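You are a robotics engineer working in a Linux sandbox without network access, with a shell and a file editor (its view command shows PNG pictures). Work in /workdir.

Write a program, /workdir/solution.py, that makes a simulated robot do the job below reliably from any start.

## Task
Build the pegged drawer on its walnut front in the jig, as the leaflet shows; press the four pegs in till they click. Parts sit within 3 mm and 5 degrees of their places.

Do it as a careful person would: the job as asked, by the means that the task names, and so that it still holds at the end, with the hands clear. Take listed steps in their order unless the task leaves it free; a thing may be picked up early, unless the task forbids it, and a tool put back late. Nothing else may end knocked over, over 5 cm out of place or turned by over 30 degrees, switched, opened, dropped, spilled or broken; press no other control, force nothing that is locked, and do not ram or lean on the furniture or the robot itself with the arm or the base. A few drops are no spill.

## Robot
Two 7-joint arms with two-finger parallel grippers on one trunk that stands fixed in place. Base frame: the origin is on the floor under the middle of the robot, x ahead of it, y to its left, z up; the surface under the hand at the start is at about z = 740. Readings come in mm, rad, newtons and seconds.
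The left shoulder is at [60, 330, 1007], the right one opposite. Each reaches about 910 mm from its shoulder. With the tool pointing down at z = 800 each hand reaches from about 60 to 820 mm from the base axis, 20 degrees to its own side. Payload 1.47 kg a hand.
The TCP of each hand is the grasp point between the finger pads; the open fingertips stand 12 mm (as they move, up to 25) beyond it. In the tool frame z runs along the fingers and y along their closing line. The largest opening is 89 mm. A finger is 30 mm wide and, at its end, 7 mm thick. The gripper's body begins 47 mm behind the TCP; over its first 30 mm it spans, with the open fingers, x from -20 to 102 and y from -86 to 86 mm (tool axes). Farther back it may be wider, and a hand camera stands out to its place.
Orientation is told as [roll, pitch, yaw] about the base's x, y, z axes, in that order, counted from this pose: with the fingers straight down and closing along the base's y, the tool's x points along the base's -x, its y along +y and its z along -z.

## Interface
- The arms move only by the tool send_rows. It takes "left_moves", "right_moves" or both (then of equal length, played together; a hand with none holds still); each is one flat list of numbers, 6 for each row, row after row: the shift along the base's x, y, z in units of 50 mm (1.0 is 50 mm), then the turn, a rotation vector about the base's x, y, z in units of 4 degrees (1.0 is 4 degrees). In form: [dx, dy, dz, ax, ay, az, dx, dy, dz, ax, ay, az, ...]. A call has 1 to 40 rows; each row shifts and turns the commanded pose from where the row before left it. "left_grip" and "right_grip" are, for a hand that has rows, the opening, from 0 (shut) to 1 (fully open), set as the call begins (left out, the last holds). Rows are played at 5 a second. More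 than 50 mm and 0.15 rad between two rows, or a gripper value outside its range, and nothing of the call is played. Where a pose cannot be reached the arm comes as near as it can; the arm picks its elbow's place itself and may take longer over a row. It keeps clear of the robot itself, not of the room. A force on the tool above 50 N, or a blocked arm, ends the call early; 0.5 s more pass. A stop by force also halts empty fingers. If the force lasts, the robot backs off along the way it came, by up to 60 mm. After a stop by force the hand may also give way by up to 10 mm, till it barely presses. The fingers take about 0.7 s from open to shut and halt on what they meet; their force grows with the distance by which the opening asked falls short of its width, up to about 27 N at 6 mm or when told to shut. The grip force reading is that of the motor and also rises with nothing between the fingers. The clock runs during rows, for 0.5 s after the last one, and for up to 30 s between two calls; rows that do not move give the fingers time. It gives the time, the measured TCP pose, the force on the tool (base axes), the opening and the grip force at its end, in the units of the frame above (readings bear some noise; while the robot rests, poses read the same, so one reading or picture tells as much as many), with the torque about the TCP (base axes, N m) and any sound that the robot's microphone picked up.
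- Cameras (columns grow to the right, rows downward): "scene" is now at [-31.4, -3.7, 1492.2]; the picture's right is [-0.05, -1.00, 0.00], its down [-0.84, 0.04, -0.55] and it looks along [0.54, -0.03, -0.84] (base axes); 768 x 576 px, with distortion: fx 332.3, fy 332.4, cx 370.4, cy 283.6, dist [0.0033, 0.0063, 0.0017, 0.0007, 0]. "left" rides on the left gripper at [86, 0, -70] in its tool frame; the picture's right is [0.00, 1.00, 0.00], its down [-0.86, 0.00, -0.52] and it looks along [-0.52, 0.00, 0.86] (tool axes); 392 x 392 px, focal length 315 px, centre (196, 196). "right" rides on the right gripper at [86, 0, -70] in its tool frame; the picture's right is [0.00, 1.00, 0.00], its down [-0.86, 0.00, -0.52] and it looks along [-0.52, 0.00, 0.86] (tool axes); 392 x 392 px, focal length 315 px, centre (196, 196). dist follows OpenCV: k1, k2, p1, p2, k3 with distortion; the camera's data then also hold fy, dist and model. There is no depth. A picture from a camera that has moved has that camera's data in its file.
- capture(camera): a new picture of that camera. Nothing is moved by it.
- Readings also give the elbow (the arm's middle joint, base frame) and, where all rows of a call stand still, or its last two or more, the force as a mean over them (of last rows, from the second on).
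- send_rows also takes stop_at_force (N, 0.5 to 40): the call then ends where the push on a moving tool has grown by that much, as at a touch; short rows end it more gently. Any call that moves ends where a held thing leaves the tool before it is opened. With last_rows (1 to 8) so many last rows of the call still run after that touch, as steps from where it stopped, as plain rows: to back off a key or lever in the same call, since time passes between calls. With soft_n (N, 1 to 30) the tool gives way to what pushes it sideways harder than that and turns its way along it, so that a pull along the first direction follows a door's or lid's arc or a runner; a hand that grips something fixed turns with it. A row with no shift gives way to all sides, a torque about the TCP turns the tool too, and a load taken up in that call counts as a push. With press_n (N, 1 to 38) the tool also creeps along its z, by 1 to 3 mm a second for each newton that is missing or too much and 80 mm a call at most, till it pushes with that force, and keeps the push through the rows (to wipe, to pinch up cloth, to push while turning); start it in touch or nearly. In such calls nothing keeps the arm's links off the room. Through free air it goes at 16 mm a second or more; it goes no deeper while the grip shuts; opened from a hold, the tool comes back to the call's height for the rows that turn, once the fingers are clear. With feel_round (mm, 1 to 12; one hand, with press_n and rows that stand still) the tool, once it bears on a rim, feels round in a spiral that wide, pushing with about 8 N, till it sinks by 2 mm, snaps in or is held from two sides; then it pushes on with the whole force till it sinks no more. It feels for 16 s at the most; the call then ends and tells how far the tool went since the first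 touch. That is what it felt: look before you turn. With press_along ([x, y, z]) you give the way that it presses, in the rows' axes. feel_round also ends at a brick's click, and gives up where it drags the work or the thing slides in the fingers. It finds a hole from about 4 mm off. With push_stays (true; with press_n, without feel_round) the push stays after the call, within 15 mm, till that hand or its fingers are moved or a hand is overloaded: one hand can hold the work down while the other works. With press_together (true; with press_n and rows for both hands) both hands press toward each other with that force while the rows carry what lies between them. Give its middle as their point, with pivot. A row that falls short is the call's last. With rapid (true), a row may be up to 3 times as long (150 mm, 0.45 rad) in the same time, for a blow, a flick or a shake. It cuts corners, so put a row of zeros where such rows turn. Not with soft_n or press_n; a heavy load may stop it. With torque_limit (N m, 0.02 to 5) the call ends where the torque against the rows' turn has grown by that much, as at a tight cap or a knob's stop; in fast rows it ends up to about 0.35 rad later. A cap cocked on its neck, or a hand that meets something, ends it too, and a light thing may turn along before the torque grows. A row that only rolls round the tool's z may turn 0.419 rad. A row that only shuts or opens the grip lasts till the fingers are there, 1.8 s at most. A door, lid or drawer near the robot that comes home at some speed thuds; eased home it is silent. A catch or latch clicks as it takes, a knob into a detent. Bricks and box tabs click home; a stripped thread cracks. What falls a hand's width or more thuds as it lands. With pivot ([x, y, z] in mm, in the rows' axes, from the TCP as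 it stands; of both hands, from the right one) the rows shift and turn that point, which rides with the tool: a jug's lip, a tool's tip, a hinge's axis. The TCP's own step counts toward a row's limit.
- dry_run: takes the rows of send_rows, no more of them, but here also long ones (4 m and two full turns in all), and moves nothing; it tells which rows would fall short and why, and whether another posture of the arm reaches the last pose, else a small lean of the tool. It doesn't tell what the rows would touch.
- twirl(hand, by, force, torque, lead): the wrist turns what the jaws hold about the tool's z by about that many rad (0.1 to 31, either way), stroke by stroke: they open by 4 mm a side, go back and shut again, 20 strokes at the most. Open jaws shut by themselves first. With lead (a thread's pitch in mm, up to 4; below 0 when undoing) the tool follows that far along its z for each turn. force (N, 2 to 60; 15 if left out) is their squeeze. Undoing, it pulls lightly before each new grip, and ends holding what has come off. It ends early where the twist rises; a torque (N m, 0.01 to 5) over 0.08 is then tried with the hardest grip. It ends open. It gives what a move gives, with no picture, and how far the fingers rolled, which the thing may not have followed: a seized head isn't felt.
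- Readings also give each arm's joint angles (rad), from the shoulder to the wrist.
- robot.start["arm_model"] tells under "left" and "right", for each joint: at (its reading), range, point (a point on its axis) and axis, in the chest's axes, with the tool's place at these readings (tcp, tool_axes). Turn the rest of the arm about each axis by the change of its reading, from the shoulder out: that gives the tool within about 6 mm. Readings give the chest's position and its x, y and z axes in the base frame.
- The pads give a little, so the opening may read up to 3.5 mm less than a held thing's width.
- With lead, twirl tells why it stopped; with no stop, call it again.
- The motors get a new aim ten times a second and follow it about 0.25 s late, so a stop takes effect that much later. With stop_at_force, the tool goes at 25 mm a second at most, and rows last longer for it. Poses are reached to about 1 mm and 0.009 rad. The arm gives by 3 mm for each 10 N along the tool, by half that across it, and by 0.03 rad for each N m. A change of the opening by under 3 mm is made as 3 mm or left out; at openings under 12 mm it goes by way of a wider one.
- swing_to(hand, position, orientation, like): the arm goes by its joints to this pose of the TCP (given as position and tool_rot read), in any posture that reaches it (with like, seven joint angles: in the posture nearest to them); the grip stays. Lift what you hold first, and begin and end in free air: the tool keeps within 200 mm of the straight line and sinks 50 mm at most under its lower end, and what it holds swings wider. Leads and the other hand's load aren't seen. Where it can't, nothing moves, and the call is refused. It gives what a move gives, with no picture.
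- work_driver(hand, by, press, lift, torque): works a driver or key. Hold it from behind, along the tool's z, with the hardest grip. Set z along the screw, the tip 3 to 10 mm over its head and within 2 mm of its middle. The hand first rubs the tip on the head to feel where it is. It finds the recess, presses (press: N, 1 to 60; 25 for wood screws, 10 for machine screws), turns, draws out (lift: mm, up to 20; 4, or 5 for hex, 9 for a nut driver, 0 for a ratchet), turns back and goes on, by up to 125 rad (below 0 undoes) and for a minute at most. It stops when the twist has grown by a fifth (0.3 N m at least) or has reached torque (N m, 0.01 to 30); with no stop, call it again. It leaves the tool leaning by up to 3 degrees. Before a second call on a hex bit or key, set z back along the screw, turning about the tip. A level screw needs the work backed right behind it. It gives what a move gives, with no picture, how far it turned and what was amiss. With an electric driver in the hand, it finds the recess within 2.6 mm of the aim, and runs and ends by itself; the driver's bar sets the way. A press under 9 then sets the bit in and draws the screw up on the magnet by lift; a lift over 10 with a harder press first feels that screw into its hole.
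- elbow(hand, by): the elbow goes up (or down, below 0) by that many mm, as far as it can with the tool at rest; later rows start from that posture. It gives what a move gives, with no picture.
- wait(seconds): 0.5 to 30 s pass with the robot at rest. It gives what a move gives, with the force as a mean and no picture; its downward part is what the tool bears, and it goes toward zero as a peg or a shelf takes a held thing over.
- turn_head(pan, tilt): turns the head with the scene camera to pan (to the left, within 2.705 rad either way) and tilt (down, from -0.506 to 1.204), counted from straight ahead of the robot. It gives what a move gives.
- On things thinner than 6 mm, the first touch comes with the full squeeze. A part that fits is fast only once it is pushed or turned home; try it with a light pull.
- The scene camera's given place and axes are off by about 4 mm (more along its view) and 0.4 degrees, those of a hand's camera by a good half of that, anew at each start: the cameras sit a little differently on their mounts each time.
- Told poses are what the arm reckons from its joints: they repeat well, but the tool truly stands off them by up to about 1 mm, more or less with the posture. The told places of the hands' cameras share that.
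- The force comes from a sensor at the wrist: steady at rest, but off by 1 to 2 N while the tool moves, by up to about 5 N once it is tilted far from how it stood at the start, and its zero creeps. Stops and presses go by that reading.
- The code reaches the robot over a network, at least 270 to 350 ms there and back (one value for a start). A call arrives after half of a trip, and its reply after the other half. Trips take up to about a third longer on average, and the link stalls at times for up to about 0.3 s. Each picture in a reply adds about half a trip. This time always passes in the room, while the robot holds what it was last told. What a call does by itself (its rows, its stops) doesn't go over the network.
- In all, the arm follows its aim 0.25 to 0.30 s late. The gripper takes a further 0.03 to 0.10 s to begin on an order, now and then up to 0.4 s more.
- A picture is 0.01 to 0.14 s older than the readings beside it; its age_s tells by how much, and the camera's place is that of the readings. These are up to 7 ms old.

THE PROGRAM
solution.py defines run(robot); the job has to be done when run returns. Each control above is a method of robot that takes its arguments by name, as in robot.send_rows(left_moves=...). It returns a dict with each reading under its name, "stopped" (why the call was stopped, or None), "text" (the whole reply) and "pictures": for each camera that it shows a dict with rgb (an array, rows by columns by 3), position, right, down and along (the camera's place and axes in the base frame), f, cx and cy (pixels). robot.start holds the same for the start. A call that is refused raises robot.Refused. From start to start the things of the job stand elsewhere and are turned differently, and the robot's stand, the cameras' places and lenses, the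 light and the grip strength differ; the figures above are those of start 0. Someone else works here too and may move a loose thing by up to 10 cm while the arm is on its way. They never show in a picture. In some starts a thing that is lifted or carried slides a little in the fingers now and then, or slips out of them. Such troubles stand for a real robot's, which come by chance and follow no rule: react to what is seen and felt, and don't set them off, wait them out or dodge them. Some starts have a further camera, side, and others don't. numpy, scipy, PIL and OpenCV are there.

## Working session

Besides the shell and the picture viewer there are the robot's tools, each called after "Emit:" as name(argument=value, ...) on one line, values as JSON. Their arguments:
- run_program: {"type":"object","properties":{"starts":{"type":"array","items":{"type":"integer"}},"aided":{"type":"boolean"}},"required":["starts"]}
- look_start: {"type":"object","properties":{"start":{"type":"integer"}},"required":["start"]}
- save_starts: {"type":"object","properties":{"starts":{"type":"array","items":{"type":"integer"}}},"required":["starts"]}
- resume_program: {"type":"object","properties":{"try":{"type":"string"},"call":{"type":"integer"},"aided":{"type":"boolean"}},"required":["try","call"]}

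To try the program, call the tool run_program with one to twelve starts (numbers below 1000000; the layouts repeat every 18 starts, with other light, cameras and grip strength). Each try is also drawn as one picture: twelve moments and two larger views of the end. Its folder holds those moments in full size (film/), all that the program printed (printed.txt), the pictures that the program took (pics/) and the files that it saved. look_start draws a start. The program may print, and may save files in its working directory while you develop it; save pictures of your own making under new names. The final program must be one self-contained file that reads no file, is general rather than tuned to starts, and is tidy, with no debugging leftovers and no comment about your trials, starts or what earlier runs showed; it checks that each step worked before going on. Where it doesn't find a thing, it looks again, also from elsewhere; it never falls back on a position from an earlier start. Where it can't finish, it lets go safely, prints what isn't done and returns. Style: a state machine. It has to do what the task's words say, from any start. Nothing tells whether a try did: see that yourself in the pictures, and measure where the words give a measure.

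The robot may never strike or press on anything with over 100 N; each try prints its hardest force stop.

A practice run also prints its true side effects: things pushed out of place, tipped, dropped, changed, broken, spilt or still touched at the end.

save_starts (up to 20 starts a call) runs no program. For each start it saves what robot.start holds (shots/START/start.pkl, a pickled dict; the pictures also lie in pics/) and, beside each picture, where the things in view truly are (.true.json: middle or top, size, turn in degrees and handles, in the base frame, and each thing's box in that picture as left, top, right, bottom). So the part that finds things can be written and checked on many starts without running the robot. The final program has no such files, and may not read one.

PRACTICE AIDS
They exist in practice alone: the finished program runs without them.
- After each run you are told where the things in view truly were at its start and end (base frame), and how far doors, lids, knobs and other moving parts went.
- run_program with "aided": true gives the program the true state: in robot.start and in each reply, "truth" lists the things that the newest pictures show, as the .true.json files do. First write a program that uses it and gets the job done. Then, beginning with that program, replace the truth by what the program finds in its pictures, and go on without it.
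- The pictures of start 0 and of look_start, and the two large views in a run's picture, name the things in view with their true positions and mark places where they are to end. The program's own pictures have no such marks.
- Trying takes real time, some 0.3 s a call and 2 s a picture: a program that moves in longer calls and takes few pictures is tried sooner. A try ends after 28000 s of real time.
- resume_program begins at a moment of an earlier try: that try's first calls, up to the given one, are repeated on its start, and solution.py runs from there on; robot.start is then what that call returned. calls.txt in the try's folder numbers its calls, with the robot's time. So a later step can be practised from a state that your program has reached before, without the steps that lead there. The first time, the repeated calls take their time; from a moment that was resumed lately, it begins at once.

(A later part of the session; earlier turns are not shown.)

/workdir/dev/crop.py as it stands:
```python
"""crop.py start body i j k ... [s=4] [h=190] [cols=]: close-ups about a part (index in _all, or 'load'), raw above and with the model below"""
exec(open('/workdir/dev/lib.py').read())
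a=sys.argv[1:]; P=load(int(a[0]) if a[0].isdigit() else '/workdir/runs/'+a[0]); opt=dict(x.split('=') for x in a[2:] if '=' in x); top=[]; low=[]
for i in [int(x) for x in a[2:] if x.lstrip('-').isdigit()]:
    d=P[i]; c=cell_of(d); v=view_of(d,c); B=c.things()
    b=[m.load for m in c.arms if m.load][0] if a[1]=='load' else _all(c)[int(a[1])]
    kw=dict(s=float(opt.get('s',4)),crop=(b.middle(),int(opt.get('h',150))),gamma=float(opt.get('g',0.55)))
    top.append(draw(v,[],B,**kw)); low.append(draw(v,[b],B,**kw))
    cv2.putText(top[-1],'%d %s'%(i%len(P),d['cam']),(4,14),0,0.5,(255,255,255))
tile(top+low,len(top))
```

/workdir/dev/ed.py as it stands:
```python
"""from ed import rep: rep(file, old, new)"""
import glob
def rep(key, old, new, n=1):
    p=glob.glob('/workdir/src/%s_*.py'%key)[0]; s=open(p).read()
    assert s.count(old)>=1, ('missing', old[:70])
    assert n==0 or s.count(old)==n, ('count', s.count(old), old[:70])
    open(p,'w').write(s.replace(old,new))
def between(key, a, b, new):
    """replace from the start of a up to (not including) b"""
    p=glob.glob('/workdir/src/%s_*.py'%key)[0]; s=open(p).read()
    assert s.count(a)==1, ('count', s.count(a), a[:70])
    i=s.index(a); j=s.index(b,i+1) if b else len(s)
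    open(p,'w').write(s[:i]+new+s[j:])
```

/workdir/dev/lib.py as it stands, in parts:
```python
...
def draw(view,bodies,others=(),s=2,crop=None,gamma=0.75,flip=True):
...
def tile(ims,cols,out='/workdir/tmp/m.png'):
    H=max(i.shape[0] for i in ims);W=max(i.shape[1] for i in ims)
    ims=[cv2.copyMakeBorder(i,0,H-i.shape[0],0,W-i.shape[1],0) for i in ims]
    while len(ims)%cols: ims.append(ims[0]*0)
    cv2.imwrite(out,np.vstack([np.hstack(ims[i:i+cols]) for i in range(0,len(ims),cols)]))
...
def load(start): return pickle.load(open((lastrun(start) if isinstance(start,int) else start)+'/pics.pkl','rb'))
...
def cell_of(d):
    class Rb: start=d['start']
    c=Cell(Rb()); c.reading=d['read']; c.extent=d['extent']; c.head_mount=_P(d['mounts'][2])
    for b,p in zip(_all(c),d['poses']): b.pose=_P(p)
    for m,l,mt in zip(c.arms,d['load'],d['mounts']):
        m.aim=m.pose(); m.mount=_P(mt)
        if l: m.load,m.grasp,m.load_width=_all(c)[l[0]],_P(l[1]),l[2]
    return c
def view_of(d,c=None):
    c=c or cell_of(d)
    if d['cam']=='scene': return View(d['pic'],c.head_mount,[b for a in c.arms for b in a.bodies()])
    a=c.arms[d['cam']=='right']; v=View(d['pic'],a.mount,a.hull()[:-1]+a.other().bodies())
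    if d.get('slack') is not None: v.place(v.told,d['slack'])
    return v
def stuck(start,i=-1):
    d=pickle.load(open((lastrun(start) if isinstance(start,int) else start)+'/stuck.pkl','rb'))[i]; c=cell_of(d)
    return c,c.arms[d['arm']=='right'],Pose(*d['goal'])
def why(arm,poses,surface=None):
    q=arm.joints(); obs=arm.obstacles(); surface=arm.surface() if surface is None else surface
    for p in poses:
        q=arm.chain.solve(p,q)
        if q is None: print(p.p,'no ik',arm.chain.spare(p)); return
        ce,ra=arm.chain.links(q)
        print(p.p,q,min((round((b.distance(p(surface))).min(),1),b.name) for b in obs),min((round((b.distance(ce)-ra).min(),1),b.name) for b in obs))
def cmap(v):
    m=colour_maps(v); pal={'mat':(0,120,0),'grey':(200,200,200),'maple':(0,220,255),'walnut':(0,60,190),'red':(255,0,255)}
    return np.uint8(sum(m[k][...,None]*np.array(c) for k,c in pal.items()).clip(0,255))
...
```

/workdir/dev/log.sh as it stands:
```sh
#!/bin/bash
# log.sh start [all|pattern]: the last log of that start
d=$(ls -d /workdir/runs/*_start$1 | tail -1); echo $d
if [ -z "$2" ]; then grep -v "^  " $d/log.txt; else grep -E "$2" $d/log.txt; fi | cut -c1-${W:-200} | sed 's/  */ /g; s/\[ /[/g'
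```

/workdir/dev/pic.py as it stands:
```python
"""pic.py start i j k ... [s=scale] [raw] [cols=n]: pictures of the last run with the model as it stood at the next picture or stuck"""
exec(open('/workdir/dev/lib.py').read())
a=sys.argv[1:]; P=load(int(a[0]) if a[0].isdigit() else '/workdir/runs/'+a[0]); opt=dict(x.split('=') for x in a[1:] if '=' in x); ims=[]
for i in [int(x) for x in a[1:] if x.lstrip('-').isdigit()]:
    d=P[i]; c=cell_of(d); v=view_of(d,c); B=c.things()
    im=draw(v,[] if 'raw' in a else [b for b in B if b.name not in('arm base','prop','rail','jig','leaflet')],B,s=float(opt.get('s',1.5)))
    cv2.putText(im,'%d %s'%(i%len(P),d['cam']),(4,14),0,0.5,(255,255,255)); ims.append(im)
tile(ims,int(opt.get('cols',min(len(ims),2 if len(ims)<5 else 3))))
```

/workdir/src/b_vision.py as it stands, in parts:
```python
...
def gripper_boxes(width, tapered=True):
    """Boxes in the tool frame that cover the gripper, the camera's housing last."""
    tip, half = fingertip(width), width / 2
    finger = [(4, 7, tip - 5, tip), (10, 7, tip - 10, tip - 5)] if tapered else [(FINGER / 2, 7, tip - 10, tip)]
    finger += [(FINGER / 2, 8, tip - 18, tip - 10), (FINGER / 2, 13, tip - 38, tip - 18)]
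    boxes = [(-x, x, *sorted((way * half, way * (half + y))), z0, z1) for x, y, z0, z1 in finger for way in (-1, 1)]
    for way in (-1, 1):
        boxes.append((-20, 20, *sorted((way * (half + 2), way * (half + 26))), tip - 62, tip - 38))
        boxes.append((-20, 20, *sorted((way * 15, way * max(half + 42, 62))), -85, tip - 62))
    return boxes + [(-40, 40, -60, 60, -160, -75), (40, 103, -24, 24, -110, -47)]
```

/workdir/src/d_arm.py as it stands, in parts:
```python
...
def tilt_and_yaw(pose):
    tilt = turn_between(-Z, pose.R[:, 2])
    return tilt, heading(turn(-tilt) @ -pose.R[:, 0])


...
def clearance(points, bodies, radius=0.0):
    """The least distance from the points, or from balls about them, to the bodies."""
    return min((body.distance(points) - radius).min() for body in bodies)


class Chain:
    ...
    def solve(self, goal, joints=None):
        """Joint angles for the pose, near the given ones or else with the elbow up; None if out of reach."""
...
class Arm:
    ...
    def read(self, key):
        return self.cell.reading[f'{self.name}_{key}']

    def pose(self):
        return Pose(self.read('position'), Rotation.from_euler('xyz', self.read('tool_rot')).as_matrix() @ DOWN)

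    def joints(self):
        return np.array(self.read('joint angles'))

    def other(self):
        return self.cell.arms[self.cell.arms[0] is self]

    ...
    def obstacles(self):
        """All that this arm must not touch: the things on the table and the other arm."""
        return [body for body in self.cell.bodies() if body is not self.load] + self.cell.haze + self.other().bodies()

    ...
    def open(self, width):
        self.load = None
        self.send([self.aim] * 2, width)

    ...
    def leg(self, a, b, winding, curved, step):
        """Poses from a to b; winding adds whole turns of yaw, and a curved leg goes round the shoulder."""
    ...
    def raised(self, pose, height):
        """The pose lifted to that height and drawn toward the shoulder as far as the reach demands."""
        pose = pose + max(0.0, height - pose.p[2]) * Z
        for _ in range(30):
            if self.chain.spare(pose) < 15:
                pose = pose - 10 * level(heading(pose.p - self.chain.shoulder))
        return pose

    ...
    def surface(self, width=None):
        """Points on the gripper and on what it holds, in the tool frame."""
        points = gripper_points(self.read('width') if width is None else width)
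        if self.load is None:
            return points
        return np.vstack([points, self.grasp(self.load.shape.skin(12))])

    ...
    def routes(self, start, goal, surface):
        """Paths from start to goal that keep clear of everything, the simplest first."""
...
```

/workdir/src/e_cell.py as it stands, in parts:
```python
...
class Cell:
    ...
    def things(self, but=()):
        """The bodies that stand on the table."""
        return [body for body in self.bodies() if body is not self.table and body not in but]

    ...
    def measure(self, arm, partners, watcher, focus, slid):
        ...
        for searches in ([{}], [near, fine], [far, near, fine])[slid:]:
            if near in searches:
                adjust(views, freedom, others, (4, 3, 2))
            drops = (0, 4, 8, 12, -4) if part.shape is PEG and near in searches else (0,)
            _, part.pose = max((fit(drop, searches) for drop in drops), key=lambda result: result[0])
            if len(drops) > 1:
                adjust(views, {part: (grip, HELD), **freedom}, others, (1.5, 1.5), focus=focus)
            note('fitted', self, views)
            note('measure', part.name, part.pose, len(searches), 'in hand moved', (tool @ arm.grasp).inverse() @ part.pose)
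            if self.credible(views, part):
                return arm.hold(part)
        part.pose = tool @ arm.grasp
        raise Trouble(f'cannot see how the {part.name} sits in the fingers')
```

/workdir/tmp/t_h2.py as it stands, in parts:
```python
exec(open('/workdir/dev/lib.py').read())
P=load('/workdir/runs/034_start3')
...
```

```bash
cd /workdir; python3 - <<'E'
import sys; sys.path.insert(0,'/workdir/dev')
from ed import *
rep('b',"return boxes + [(-40, 40, -60, 60, -160, -75), (40, 103, -24, 24, -110, -47)]","return boxes + [(-58, -40, -21, 21, -125, -76), (-40, 40, -58, 58, -160, -75), (40, 106, -24, 24, -125, -47)]")
rep('b',"boxes.append((-20, 20, *sorted((way * 15,","boxes.append((-23, 23, *sorted((way * 15,")
E
cat > tmp/t_st.py <<'E'
exec(open('/workdir/dev/lib.py').read())
for arg in sys.argv[1:]:
    s,i=map(int,arg.split(':')); c,a,g=stuck(s,i)
    st=a.pose(); print(arg,a.name,'load',a.load and a.load.name,'from',st.p,*map(lambda x:np.round(x),tilt_and_yaw(st)),'q',a.joints(),'\n   to',g.p,*map(lambda x:np.round(x),tilt_and_yaw(g)),'q',a.chain.solve(g),'other',a.other().pose().p)
    sf=a.surface(); obs=a.obstacles()
    for nm,p in (('start',st),('goal',g)): print('  ',nm,sorted((round(clearance(p(sf),[b]),1),b.name) for b in obs)[:2])
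    print('   routes',len(list(itertools.islice(a.routes(st,g,sf),2))))
E
python3 tmp/t_st.py 9:0 9:-1 12:0 12:-1 15:0; grep -B3 -A1 "^stuck" runs/033_start15/log.txt | head -8 | cut -c1-200; grep -c "dry run refused" runs/033_start{9,12,15}/log.txt
```

```text
9:0 left load None from [ 380.4   80.9 1069.4] [-0. -0.  0.] 150.0 q [ 0.68 -0.25 -0.01  2.01 -0.01  1.38  0.14] 
   to [380.25  80.57 797.01] [ 0. -0.  0.] 150.0 q [ 0.66  0.1  -0.    2.48  0.    0.56  0.14] other [ 149.4 -709.9 1107. ]
   start [(np.float64(122.2), 'peg'), (np.float64(128.7), 'back')]
   goal [(np.float64(-5.0), 'back'), (np.float64(7.0), 'left side')]
   routes 0
9:-1 left load peg from [304.1  33.3 829.2] [ 0. 21. -0.] 180.0 q [0.72 0.13 0.03 2.29 0.29 1.   0.56] 
   to [500.01 128.93 988.4 ] [-60.  23.   0.] 68.0 q [-0.02  0.29  0.    1.89  0.99  1.59 -2.29] other [ 150.4 -710.3 1107. ]
   start [(np.float64(8.2), 'back'), (np.float64(45.5), 'left side')]
   goal [(np.float64(19.8), 'left side'), (np.float64(20.0), 'back')]
   routes 0
12:0 left load peg from [307.5  50.6 809.5] [-0. 20.  0.] 179.0 q [ 0.77  0.14 -0.04  2.35  0.3   0.93  0.51] 
   to [504.06  77.76 989.55] [-56.  31.   0.] 60.0 q [ 0.09  0.4   0.01  1.73  0.96  1.64 -2.26] other [ 150.2 -709.6 1106.9]
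   start [(np.float64(1.7), 'left side'), (np.float64(18.0), 'peg')]
   goal [(np.float64(20.0), 'back'), (np.float64(20.3), 'left side')]
   routes 0
12:-1 left load None from [318.1  50.8 818.6] [-0. 20.  0.] 179.0 q [ 0.74  0.14 -0.03  2.32  0.28  0.97  0.51] 
   to [ 318.1   50.8 1070. ] [-0. 20.  0.] 179.0 q [ 0.68 -0.12 -0.    1.86  0.22  1.67  0.66] other [ 150.  -709.6 1106.9]
   start [(np.float64(-7.5), 'left side'), (np.float64(4.4), 'peg')]
   goal [(np.float64(138.4), 'peg'), (np.float64(146.9), 'back')]
   routes 0
15:0 left load None from [ 568.4 -166.7 1016.3] [-9. -5.  0.] 119.0 q [ 0.7   0.85  0.14  0.7  -0.06  1.43 -0.27] 
   to [ 539.78 -138.75 1070.  ] [-9. -5.  0.] 119.0 q [ 0.76  0.62  0.    0.92  0.05  1.43 -0.31] other [ 149.9 -710.1 1106.9]
   start [(np.float64(27.1), 'peg'), (np.float64(57.2), 'right side')]
   goal [(np.float64(85.5), 'peg'), (np.float64(111.8), 'back')]
   routes 0
credible peg 0.25 28 0.00 1.00
TROUBLE the peg does not sit right
  send l t=421.2 p=[ 568.4 -166.7 1016.3] tilt=[-8.6 -4.9] yaw=119.0 F=[-0.2, -0.1, 0.1] w=0.0 q=[ 0.7  0.8  0.1  0.7 -0.1  1.4 -0.3]  
stuck left [ 539.78 -138.75 1070.    150.43  -88.59   13.13]
TROUBLE the left hand has no clear way
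stuck left [ 539.78 -138.75 1070.    150.43  -88.59   13.13]
TROUBLE the left hand has no clear way
stuck left [ 539.78 -138.75 1070.    150.43  -88.59   13.13]
runs/033_start9/log.txt:0
runs/033_start12/log.txt:0
runs/033_start15/log.txt:0
```

```bash
cd /workdir; cat > tmp/t_st2.py <<'E'
exec(open('/workdir/dev/lib.py').read())
s,i=map(int,sys.argv[1].split(':')); c,a,g=stuck(s,i); st=a.pose()
marks=[st,a.raised(st,1040),a.raised(g,1040),g]
poses=[p for k,(u,v) in enumerate(zip(marks,marks[1:])) for p in a.leg(u,v,0,False,22)]
why(a,poses[::3])
E
python3 tmp/t_st2.py 9:-1 | sed 's/np.float64//g; s/  */ /g' | cut -c1-130
```

```text
[304.1 33.3 831.23] [0.72 0.13 0.03 2.29 0.28 1.01 0.56] ((6.2), 'back') ((56.3), 'back')
[304.1 33.3 860.07] [0.72 0.07 0.03 2.27 0.27 1.09 0.59] ((6.4), 'back') ((76.9), 'back')
[304.1 33.3 914.04] [ 0.71 -0.02 0.03 2.2 0.25 1.24 0.62] ((21.2), 'back') ((122.1), 'back')
[304.1 33.3 974.93] [ 0.71 -0.08 0.03 2.09 0.24 1.41 0.66] ((56.4), 'back') ((177.7), 'back')
[ 304.1 33.3 1022.24] [ 0.7 -0.1 0.03 1.98 0.24 1.54 0.68] ((100.5), 'back') ((222.5), 'back')
[ 304.1 33.3 1040. ] [ 0.7 -0.11 0.03 1.94 0.24 1.59 0.69] ((117.7), 'back') ((233.5), 'arm base')
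[ 307.84 35.13 1040. ] [ 0.69 -0.11 0.03 1.94 0.25 1.58 0.64] ((116.0), 'back') ((233.4), 'arm base')
[ 318.77 40.46 1040. ] [ 0.65 -0.12 0.02 1.96 0.28 1.55 0.47] ((113.2), 'back') ((232.9), 'arm base')
[ 336.06 48.9 1040. ] [ 0.58 -0.14 0. 1.99 0.34 1.52 0.21] ((114.3), 'back') ((223.2), 'peg')
[ 358.39 59.8 1040. ] [ 0.51 -0.14 -0.02 2.01 0.42 1.48 -0.14] ((109.1), 'peg') ((212.8), 'peg')
[ 384.06 72.33 1040. ] [ 0.42 -0.11 -0.04 2.01 0.53 1.47 -0.54] ((96.5), 'back') ((203.9), 'peg')
[ 411.09 85.53 1040. ] [ 0.33 -0.07 -0.06 2. 0.64 1.48 -0.95] ((88.1), 'back') ((198.5), 'peg')
[ 437.44 98.39 1040. ] [ 0.24 0. -0.08 1.97 0.75 1.52 -1.34] ((71.4), 'peg') ((197.6), 'peg')
[ 461.09 109.93 1040. ] [ 0.17 0.08 -0.09 1.93 0.85 1.57 -1.68] ((60.2), 'peg') ((198.7), 'back')
[ 480.23 119.27 1040. ] [ 0.12 0.15 -0.09 1.89 0.93 1.62 -1.94] ((59.4), 'peg') ((189.4), 'leaflet')
[ 493.4 125.7 1040. ] [ 0.08 0.2 -0.1 1.85 0.98 1.66 -2.12] ((62.0), 'peg') ((173.5), 'leaflet')
[ 499.59 128.72 1040. ] [ 0.06 0.22 -0.1 1.84 1. 1.68 -2.2 ] ((64.2), 'peg') ((165.6), 'leaflet')
[ 500.01 128.93 1014.2 ] [ 0.07 0.25 -0.1 1.87 1. 1.65 -2.25] ((40.5), 'peg') ((150.3), 'leaflet')
```

```bash
cd /workdir; tail -32 runs/033_start15/log.txt | grep -E "pic|credible|pushed" | head -4; for s in 6 10; do W=140 dev/log.sh $s "^(TROUBLE|credible peg|  pic|plan peg)" | grep -B6 -m2 "cannot see" | tail -15; done
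```

```text
pushed peg True -0.80
  pic 54 left t=419
credible peg 0.25 28 0.00 1.00
credible peg 0.79 116 0.56 0.07
 pic 52 left t=451
 pic 53 right t=451
credible peg 0.73 102 0.48 0.02
credible peg 0.76 100 0.47 0.03
credible peg 0.81 97 0.48 0.05
TROUBLE cannot see how the peg sits in the fingers
--
credible peg 0.77 114 0.58 0.07
 pic 58 left t=472
 pic 59 right t=472
credible peg 0.71 99 0.45 0.08
credible peg 0.76 97 0.45 0.05
credible peg 0.78 96 0.45 0.05
TROUBLE cannot see how the peg sits in the fingers
credible peg 0.66 119 0.58 0.11
 pic 53 left t=460
 pic 54 right t=460
credible peg 0.63 112 0.48 0.12
credible peg 0.66 116 0.49 0.12
credible peg 0.62 132 0.49 0.16
TROUBLE cannot see how the peg sits in the fingers
 pic 55 left t=472
 pic 56 right t=472
credible peg 0.65 115 0.50 0.13
credible peg 0.63 115 0.50 0.13
TROUBLE cannot see how the peg sits in the fingers
```

```bash
cd /workdir; cat > tmp/t_cm.py <<'E'
exec(open('/workdir/dev/lib.py').read())
ims=[]
for arg in sys.argv[1:]:
    s,i=map(int,arg.split(':')); d=load(s)[i]; c=cell_of(d); v=view_of(d,c)
    a=draw(v,[b for b in c.pegs if b.pose],c.things(),1); m=cmap(v)[::-1,::-1]; ims.append(np.vstack([a,m]))
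tile(ims,len(ims))
E
python3 tmp/t_cm.py 15:54 6:52 6:53 10:53
```

```text
(no output)
```

View /workdir/tmp/m.png

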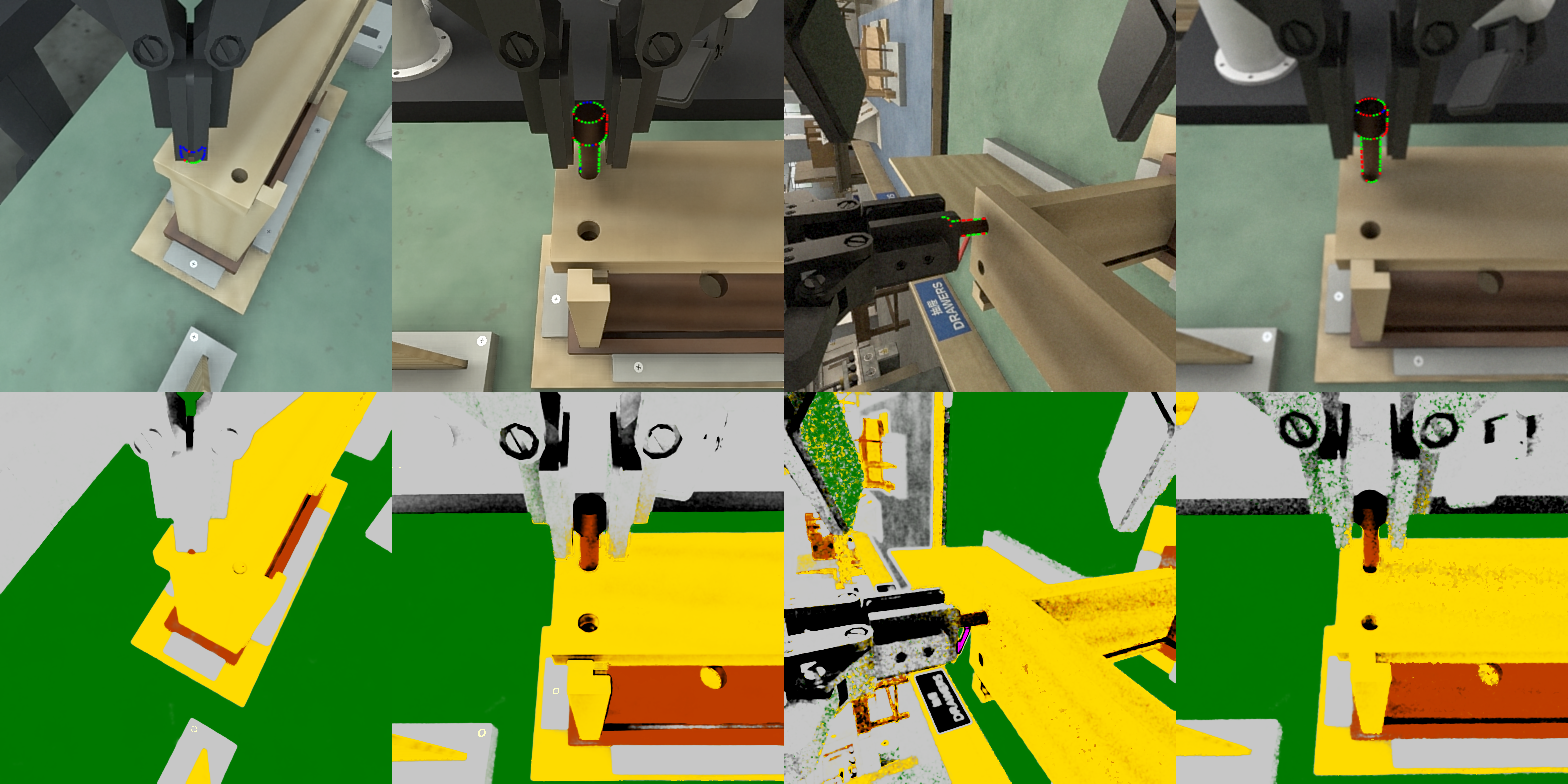

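```bash
cd /workdir; W=125 dev/log.sh 6 "^(TROUBLE|measure peg|enter|pushed|plan peg|in place|no watcher|makes|  pic)" | awk '/^ pic/{p=$2; next} {print p, $0}' | sed 's/in hand moved//' | awk '/pushed peg False/{f++} {l[NR]=$0} f==1&&!d{d=1; for(i=NR-9;i<=NR;i++) print l[i]}'; echo;  W=125 dev/log.sh 14 "^(TROUBLE|measure peg|enter|pushed|plan peg|in place|no watcher|makes|  pic)" | awk '/^ pic/{p=$2; next} {print p, $0}' | sed 's/in hand moved//' | awk '/pushed peg False/{f++} {l[NR]=$0} f==1&&!d{d=1; for(i=NR-9;i<=NR;i++) print l[i]}'
```

```text
65 measure peg [413.77 -57.91 927.27 -0.01 -2.05 -0.14] 1  [0.13 0.17 -0.82 0.02 -2.05 0.05]
65 measure peg [413.9 -58.51 926.93 -0.14 -3.58 -0.1 ] 2  [0.26 -0.44 -1.17 -0.11 -3.58 0.08]
65 measure peg [413.89 -58.57 927.06 -0.17 -3.41 -0.11] 3  [0.25 -0.49 -1.04 -0.14 -3.41 0.08]
65 TROUBLE cannot see how the peg sits in the fingers
66 plan peg left 4.42 [0. 0. 50.96 90. -155.88 -0. ]
69 measure peg [413.99 -58.84 952.89 0.97 -1.43 -0.1 ] 2  [1.06 0.05 0.89 0.81 -1.6 -0.02]
71 measure peg [413.56 -57.16 935.76 0.24 0.05 -0.28] 1  [-0.16 0.51 -0.43 -0.24 0.26 0. ]
73 measure peg [413.4 -57.53 928.5 -0.15 -0.14 -0.21] 1  [-0.19 -0.2 0.24 0.02 0.3 -0. ]
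73 enter peg [-0.23 -0.26 -3.6 ] [0.4, 0.5, -0.4]
73 pushed peg False 16.90

84 plan peg left 10.09 [-19.58 -11.03 36.38 -136.21 -35.73 -85.11]
87 measure peg [592.91 -90.14 953.94 0.25 0.78 -0.17] 2  [-1.03 2.11 1.35 -0. 0.97 0.05]
89 measure peg [593.19 -92.47 934.77 0.51 0.61 -0.18] 1  [0.08 -0.23 -0.07 0.26 -0.17 -0.01]
91 measure peg [594.06 -92.07 930.04 -0.28 0.39 -0.09] 1  [0.29 -0.26 0.45 -0.33 0.44 -0.01]
91 enter peg [0.3 -0.38 -1.65] [-0.8, 0.4, 1.7]
93 measure peg [594.3 -92.03 934.99 -0.34 0.92 -0.11] 1  [0.12 -0.05 -0.61 -0.05 0.41 -0.01]
95 measure peg [593.24 -92. 928.13 0.13 0.56 -0.21] 1  [-0.49 -0.15 0.26 -0.04 0.13 0. ]
95 enter peg [-0.33 -0.4 -3.45] [0.0, 0.3, -0.9]
95 makes way right
95 pushed peg False -inf
```

```bash
cd /workdir; for s in 6 14; do n=$(grep -n "pushed peg False" runs/033_start$s/log.txt | head -1 | cut -d: -f1); awk -v n=$n 'NR<=n+1' runs/033_start$s/log.txt | tac | awk '{print} /^enter/{exit}' | tac | sed 's/  */ /g; s/q=\[[^]]*\]//; s/tilt=//' | cut -c1-150 | head -30; echo; done; python3 dev/crop.py 14 load 95 96 s=4 h=130 2>&1 | tail -1; cp tmp/m.png tmp/m1.png; W=100 dev/log.sh 14 "^(in place|  pic|credible)" | grep -A7 "pic 97"; python3 dev/pic.py 14 97 98 raw s=1
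```

```text
enter peg [-0.23 -0.26 -3.6 ] [0.4, 0.5, -0.4]
 send l t=587.8 p=[413.7 -56.8 972.2] [-0.8 1. ] yaw=59.8 F=[0.1, 0.4, -0.1] w=13.0  stopped in row 4 (left hand): the force on the tool changed by as
 send l t=589.3 p=[413.7 -56.8 972.2] [-0.8 1. ] yaw=59.8 F=[0.2, 0.6, -0.2] w=25.6  
 send l t=591.3 p=[ 414.3 -56.2 1002.1] [-0.8 1. ] yaw=59.8 F=[0.3, 0.7, -0.4] w=25.6  
 send l t=593.2 p=[413.1 -57.2 999. ] [ 0.1 -0.1] yaw=59.8 F=[0.0, 0.6, -0.4] w=0.0  
 send l t=595.5 p=[413.3 -57.9 984.1] [ 0.1 -0.1] yaw=59.8 F=[0.3, 0.5, 0.4] w=0.0  stopped in row 7 (left hand): the force on the tool changed by as 
 send l t=597.4 p=[413.2 -57.9 983.9] [-0.1 -0.4] yaw=59.8 F=[0.0, 0.6, 8.5] w=0.0  
press 8 [ 0.04 -0.11 -0.2 ] [-0.3 0.1 8.1] [ 0.14 -0.15 0. ] 19.80 None
 send l t=599.3 p=[412.7 -57.6 983.9] [-0.2 -0.7] yaw=59.8 F=[0.4, 0.6, 12.4] w=0.0  
press 13 [-0.35 0.13 -0.2 ] [ 0.1 0.1 12. ] [ 0.12 -0.15 0. ] 19.80 None
 send l t=601.1 p=[412.8 -57.7 983.8] [-0.5 -0.9] yaw=59.8 F=[-0.1, 0.7, 17.9] w=0.0  
press 18 [-0.15 -0.09 -0.3 ] [-0.4 0.2 17.5] [ 0.13 -0.16 0. ] 19.70 None
 send l t=603.1 p=[412.6 -57.1 983.4] [-0.8 -1.1] yaw=59.8 F=[0.2, 0.3, 23.2] w=0.0  
press 23 [-0.24 0.39 -0.69] [-0.1 -0.2 22.8] [ 0.12 -0.14 0. ] 19.31 None
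 send l t=604.9 p=[412.2 -58. 983.5] [-0.8 -1.2] yaw=59.8 F=[-0.6, 0.8, 27.5] w=0.0  
press 28 [-0.6 -0.53 -0.59] [-0.9 0.3 27.1] [ 0.12 -0.17 0. ] 19.41 None
 send l t=606.7 p=[412.4 -57.2 983.3] [-1.1 -1.5] yaw=59.8 F=[-0.3, 0.3, 32.5] w=0.0  
press 33 [-0.27 0.13 -0.79] [-0.6 -0.2 32.1] [ 0.13 -0.17 0. ] 19.21 None
 send l t=608.6 p=[412.4 -57.9 983.5] [-1.4 -1.7] yaw=59.7 F=[-0.8, 0.7, 37.3] w=0.0  
press 38 [-0.21 -0.66 -0.58] [-1.1 0.2 36.9] [ 0.14 -0.19 0. ] 19.42 None
 send l t=610.4 p=[412.2 -56.4 983.3] [-1. -1.4] yaw=59.8 F=[0.5, 0.4, 30.1] w=0.0  
press 30 [-0.51 0.98 -0.79] [ 0.2 -0.1 29.7] [ 0.12 -0.16 0. ] 19.21 None
 send l t=612.3 p=[412.9 -57.9 983.6] [-0.7 -1. ] yaw=59.8 F=[-0.6, 0.6, 22.4] w=0.0  
press 22 [-0.01 -0.37 -0.49] [-0.9 0.1 22. ] [ 0.15 -0.18 0. ] 19.51 None
 send l t=614.2 p=[412.5 -57.4 983.8] [-0.4 -0.7] yaw=59.8 F=[0.2, 0.5, 13.7] w=0.0  
press 14 [-0.54 0.26 -0.3 ] [-0.1 0. 13.3] [ 0.12 -0.16 0. ] 19.70 None
 send l t=616.0 p=[412.7 -57.2 983.9] [-0. -0.3] yaw=59.8 F=[0.0, 0.5, 5.8] w=0.0  
press 6 [-0.5 0.62 -0.2 ] [-0.3 0. 5.4] [ 0.09 -0.1 0. ] 19.80 None
 send l t=617.9 p=[412.6 -57.5 984. ] [ 0.2 -0.1] yaw=59.8 F=[0.3, 0.2, 1.9] w=0.0  
press 2 [-0.69 0.42 -0.1 ] [ 0. -0.3 1.5] [ 0.08 -0.1 0. ] 19.90 None

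enter peg [-0.33 -0.4 -3.45] [0.0, 0.3, -0.9]
 send l t=854.9 p=[ 574. -104.8 959.1] [ 31.7 -57.4] yaw=-150.5 F=[-0.2, 0.4, 1.1] w=12.8  
 send l t=856.3 p=[ 574. -104.5 958.7] [ 31.8 -57.4] yaw=-150.4 F=[0.5, -0.3, 1.6] w=25.7  
 send l t=858.2 p=[ 549.2 -118.3 971.2] [ 31.6 -57.5] yaw=-150.5 F=[0.2, 0.2, -0.9] w=25.7  
makes way right
 send r t=864.0 p=[ 623.3 -140.5 1070.5] [26. 14.9] yaw=179.9 F=[-0.1, 0.6, 0.2] w=88.7  
 swing r t=867.5 p=[ 150.8 -709.8 1107.1] [0.1 0.3] yaw=100.2 F=[-0.4, 0.2, 0.1] w=88.7  
 send l t=870.3 p=[ 548.4 -48.6 1070.1] [ 14.6 -26.3] yaw=-150.3 F=[-0.1, -0.1, -1.2] w=25.7  
 swing l t=872.2 p=[ 588.5 -79.4 1070. ] [ -0.1 -10. ] yaw=179.5 F=[-0.3, 0.5, -0.6] w=25.7  
 send l t=874.0 p=[ 604.2 -91.6 1004.1] [ 0. -9.9] yaw=179.6 F=[-0.3, -0.1, -1.1] w=0.0  
 send l t=877.5 p=[603.5 -91.4 962.7] [ 0. -10.] yaw=179.6 F=[0.1, 0.2, -0.9] w=0.0  
 send l t=879.3 p=[603.8 -91.5 992.9] [ 0. -10.] yaw=179.6 F=[-0.4, 0.2, -1.1] w=0.0  
pushed peg False -inf
TROUBLE the peg does not click home

IndexError: list index out of range
 pic 97 scene t=912
 pic 98 right t=920
 pic 99 right t=931
 pic 100 right t=937
 pic 101 right t=942
 pic 102 right t=950
 pic 103 left t=958
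 pic 104 right t=966
```

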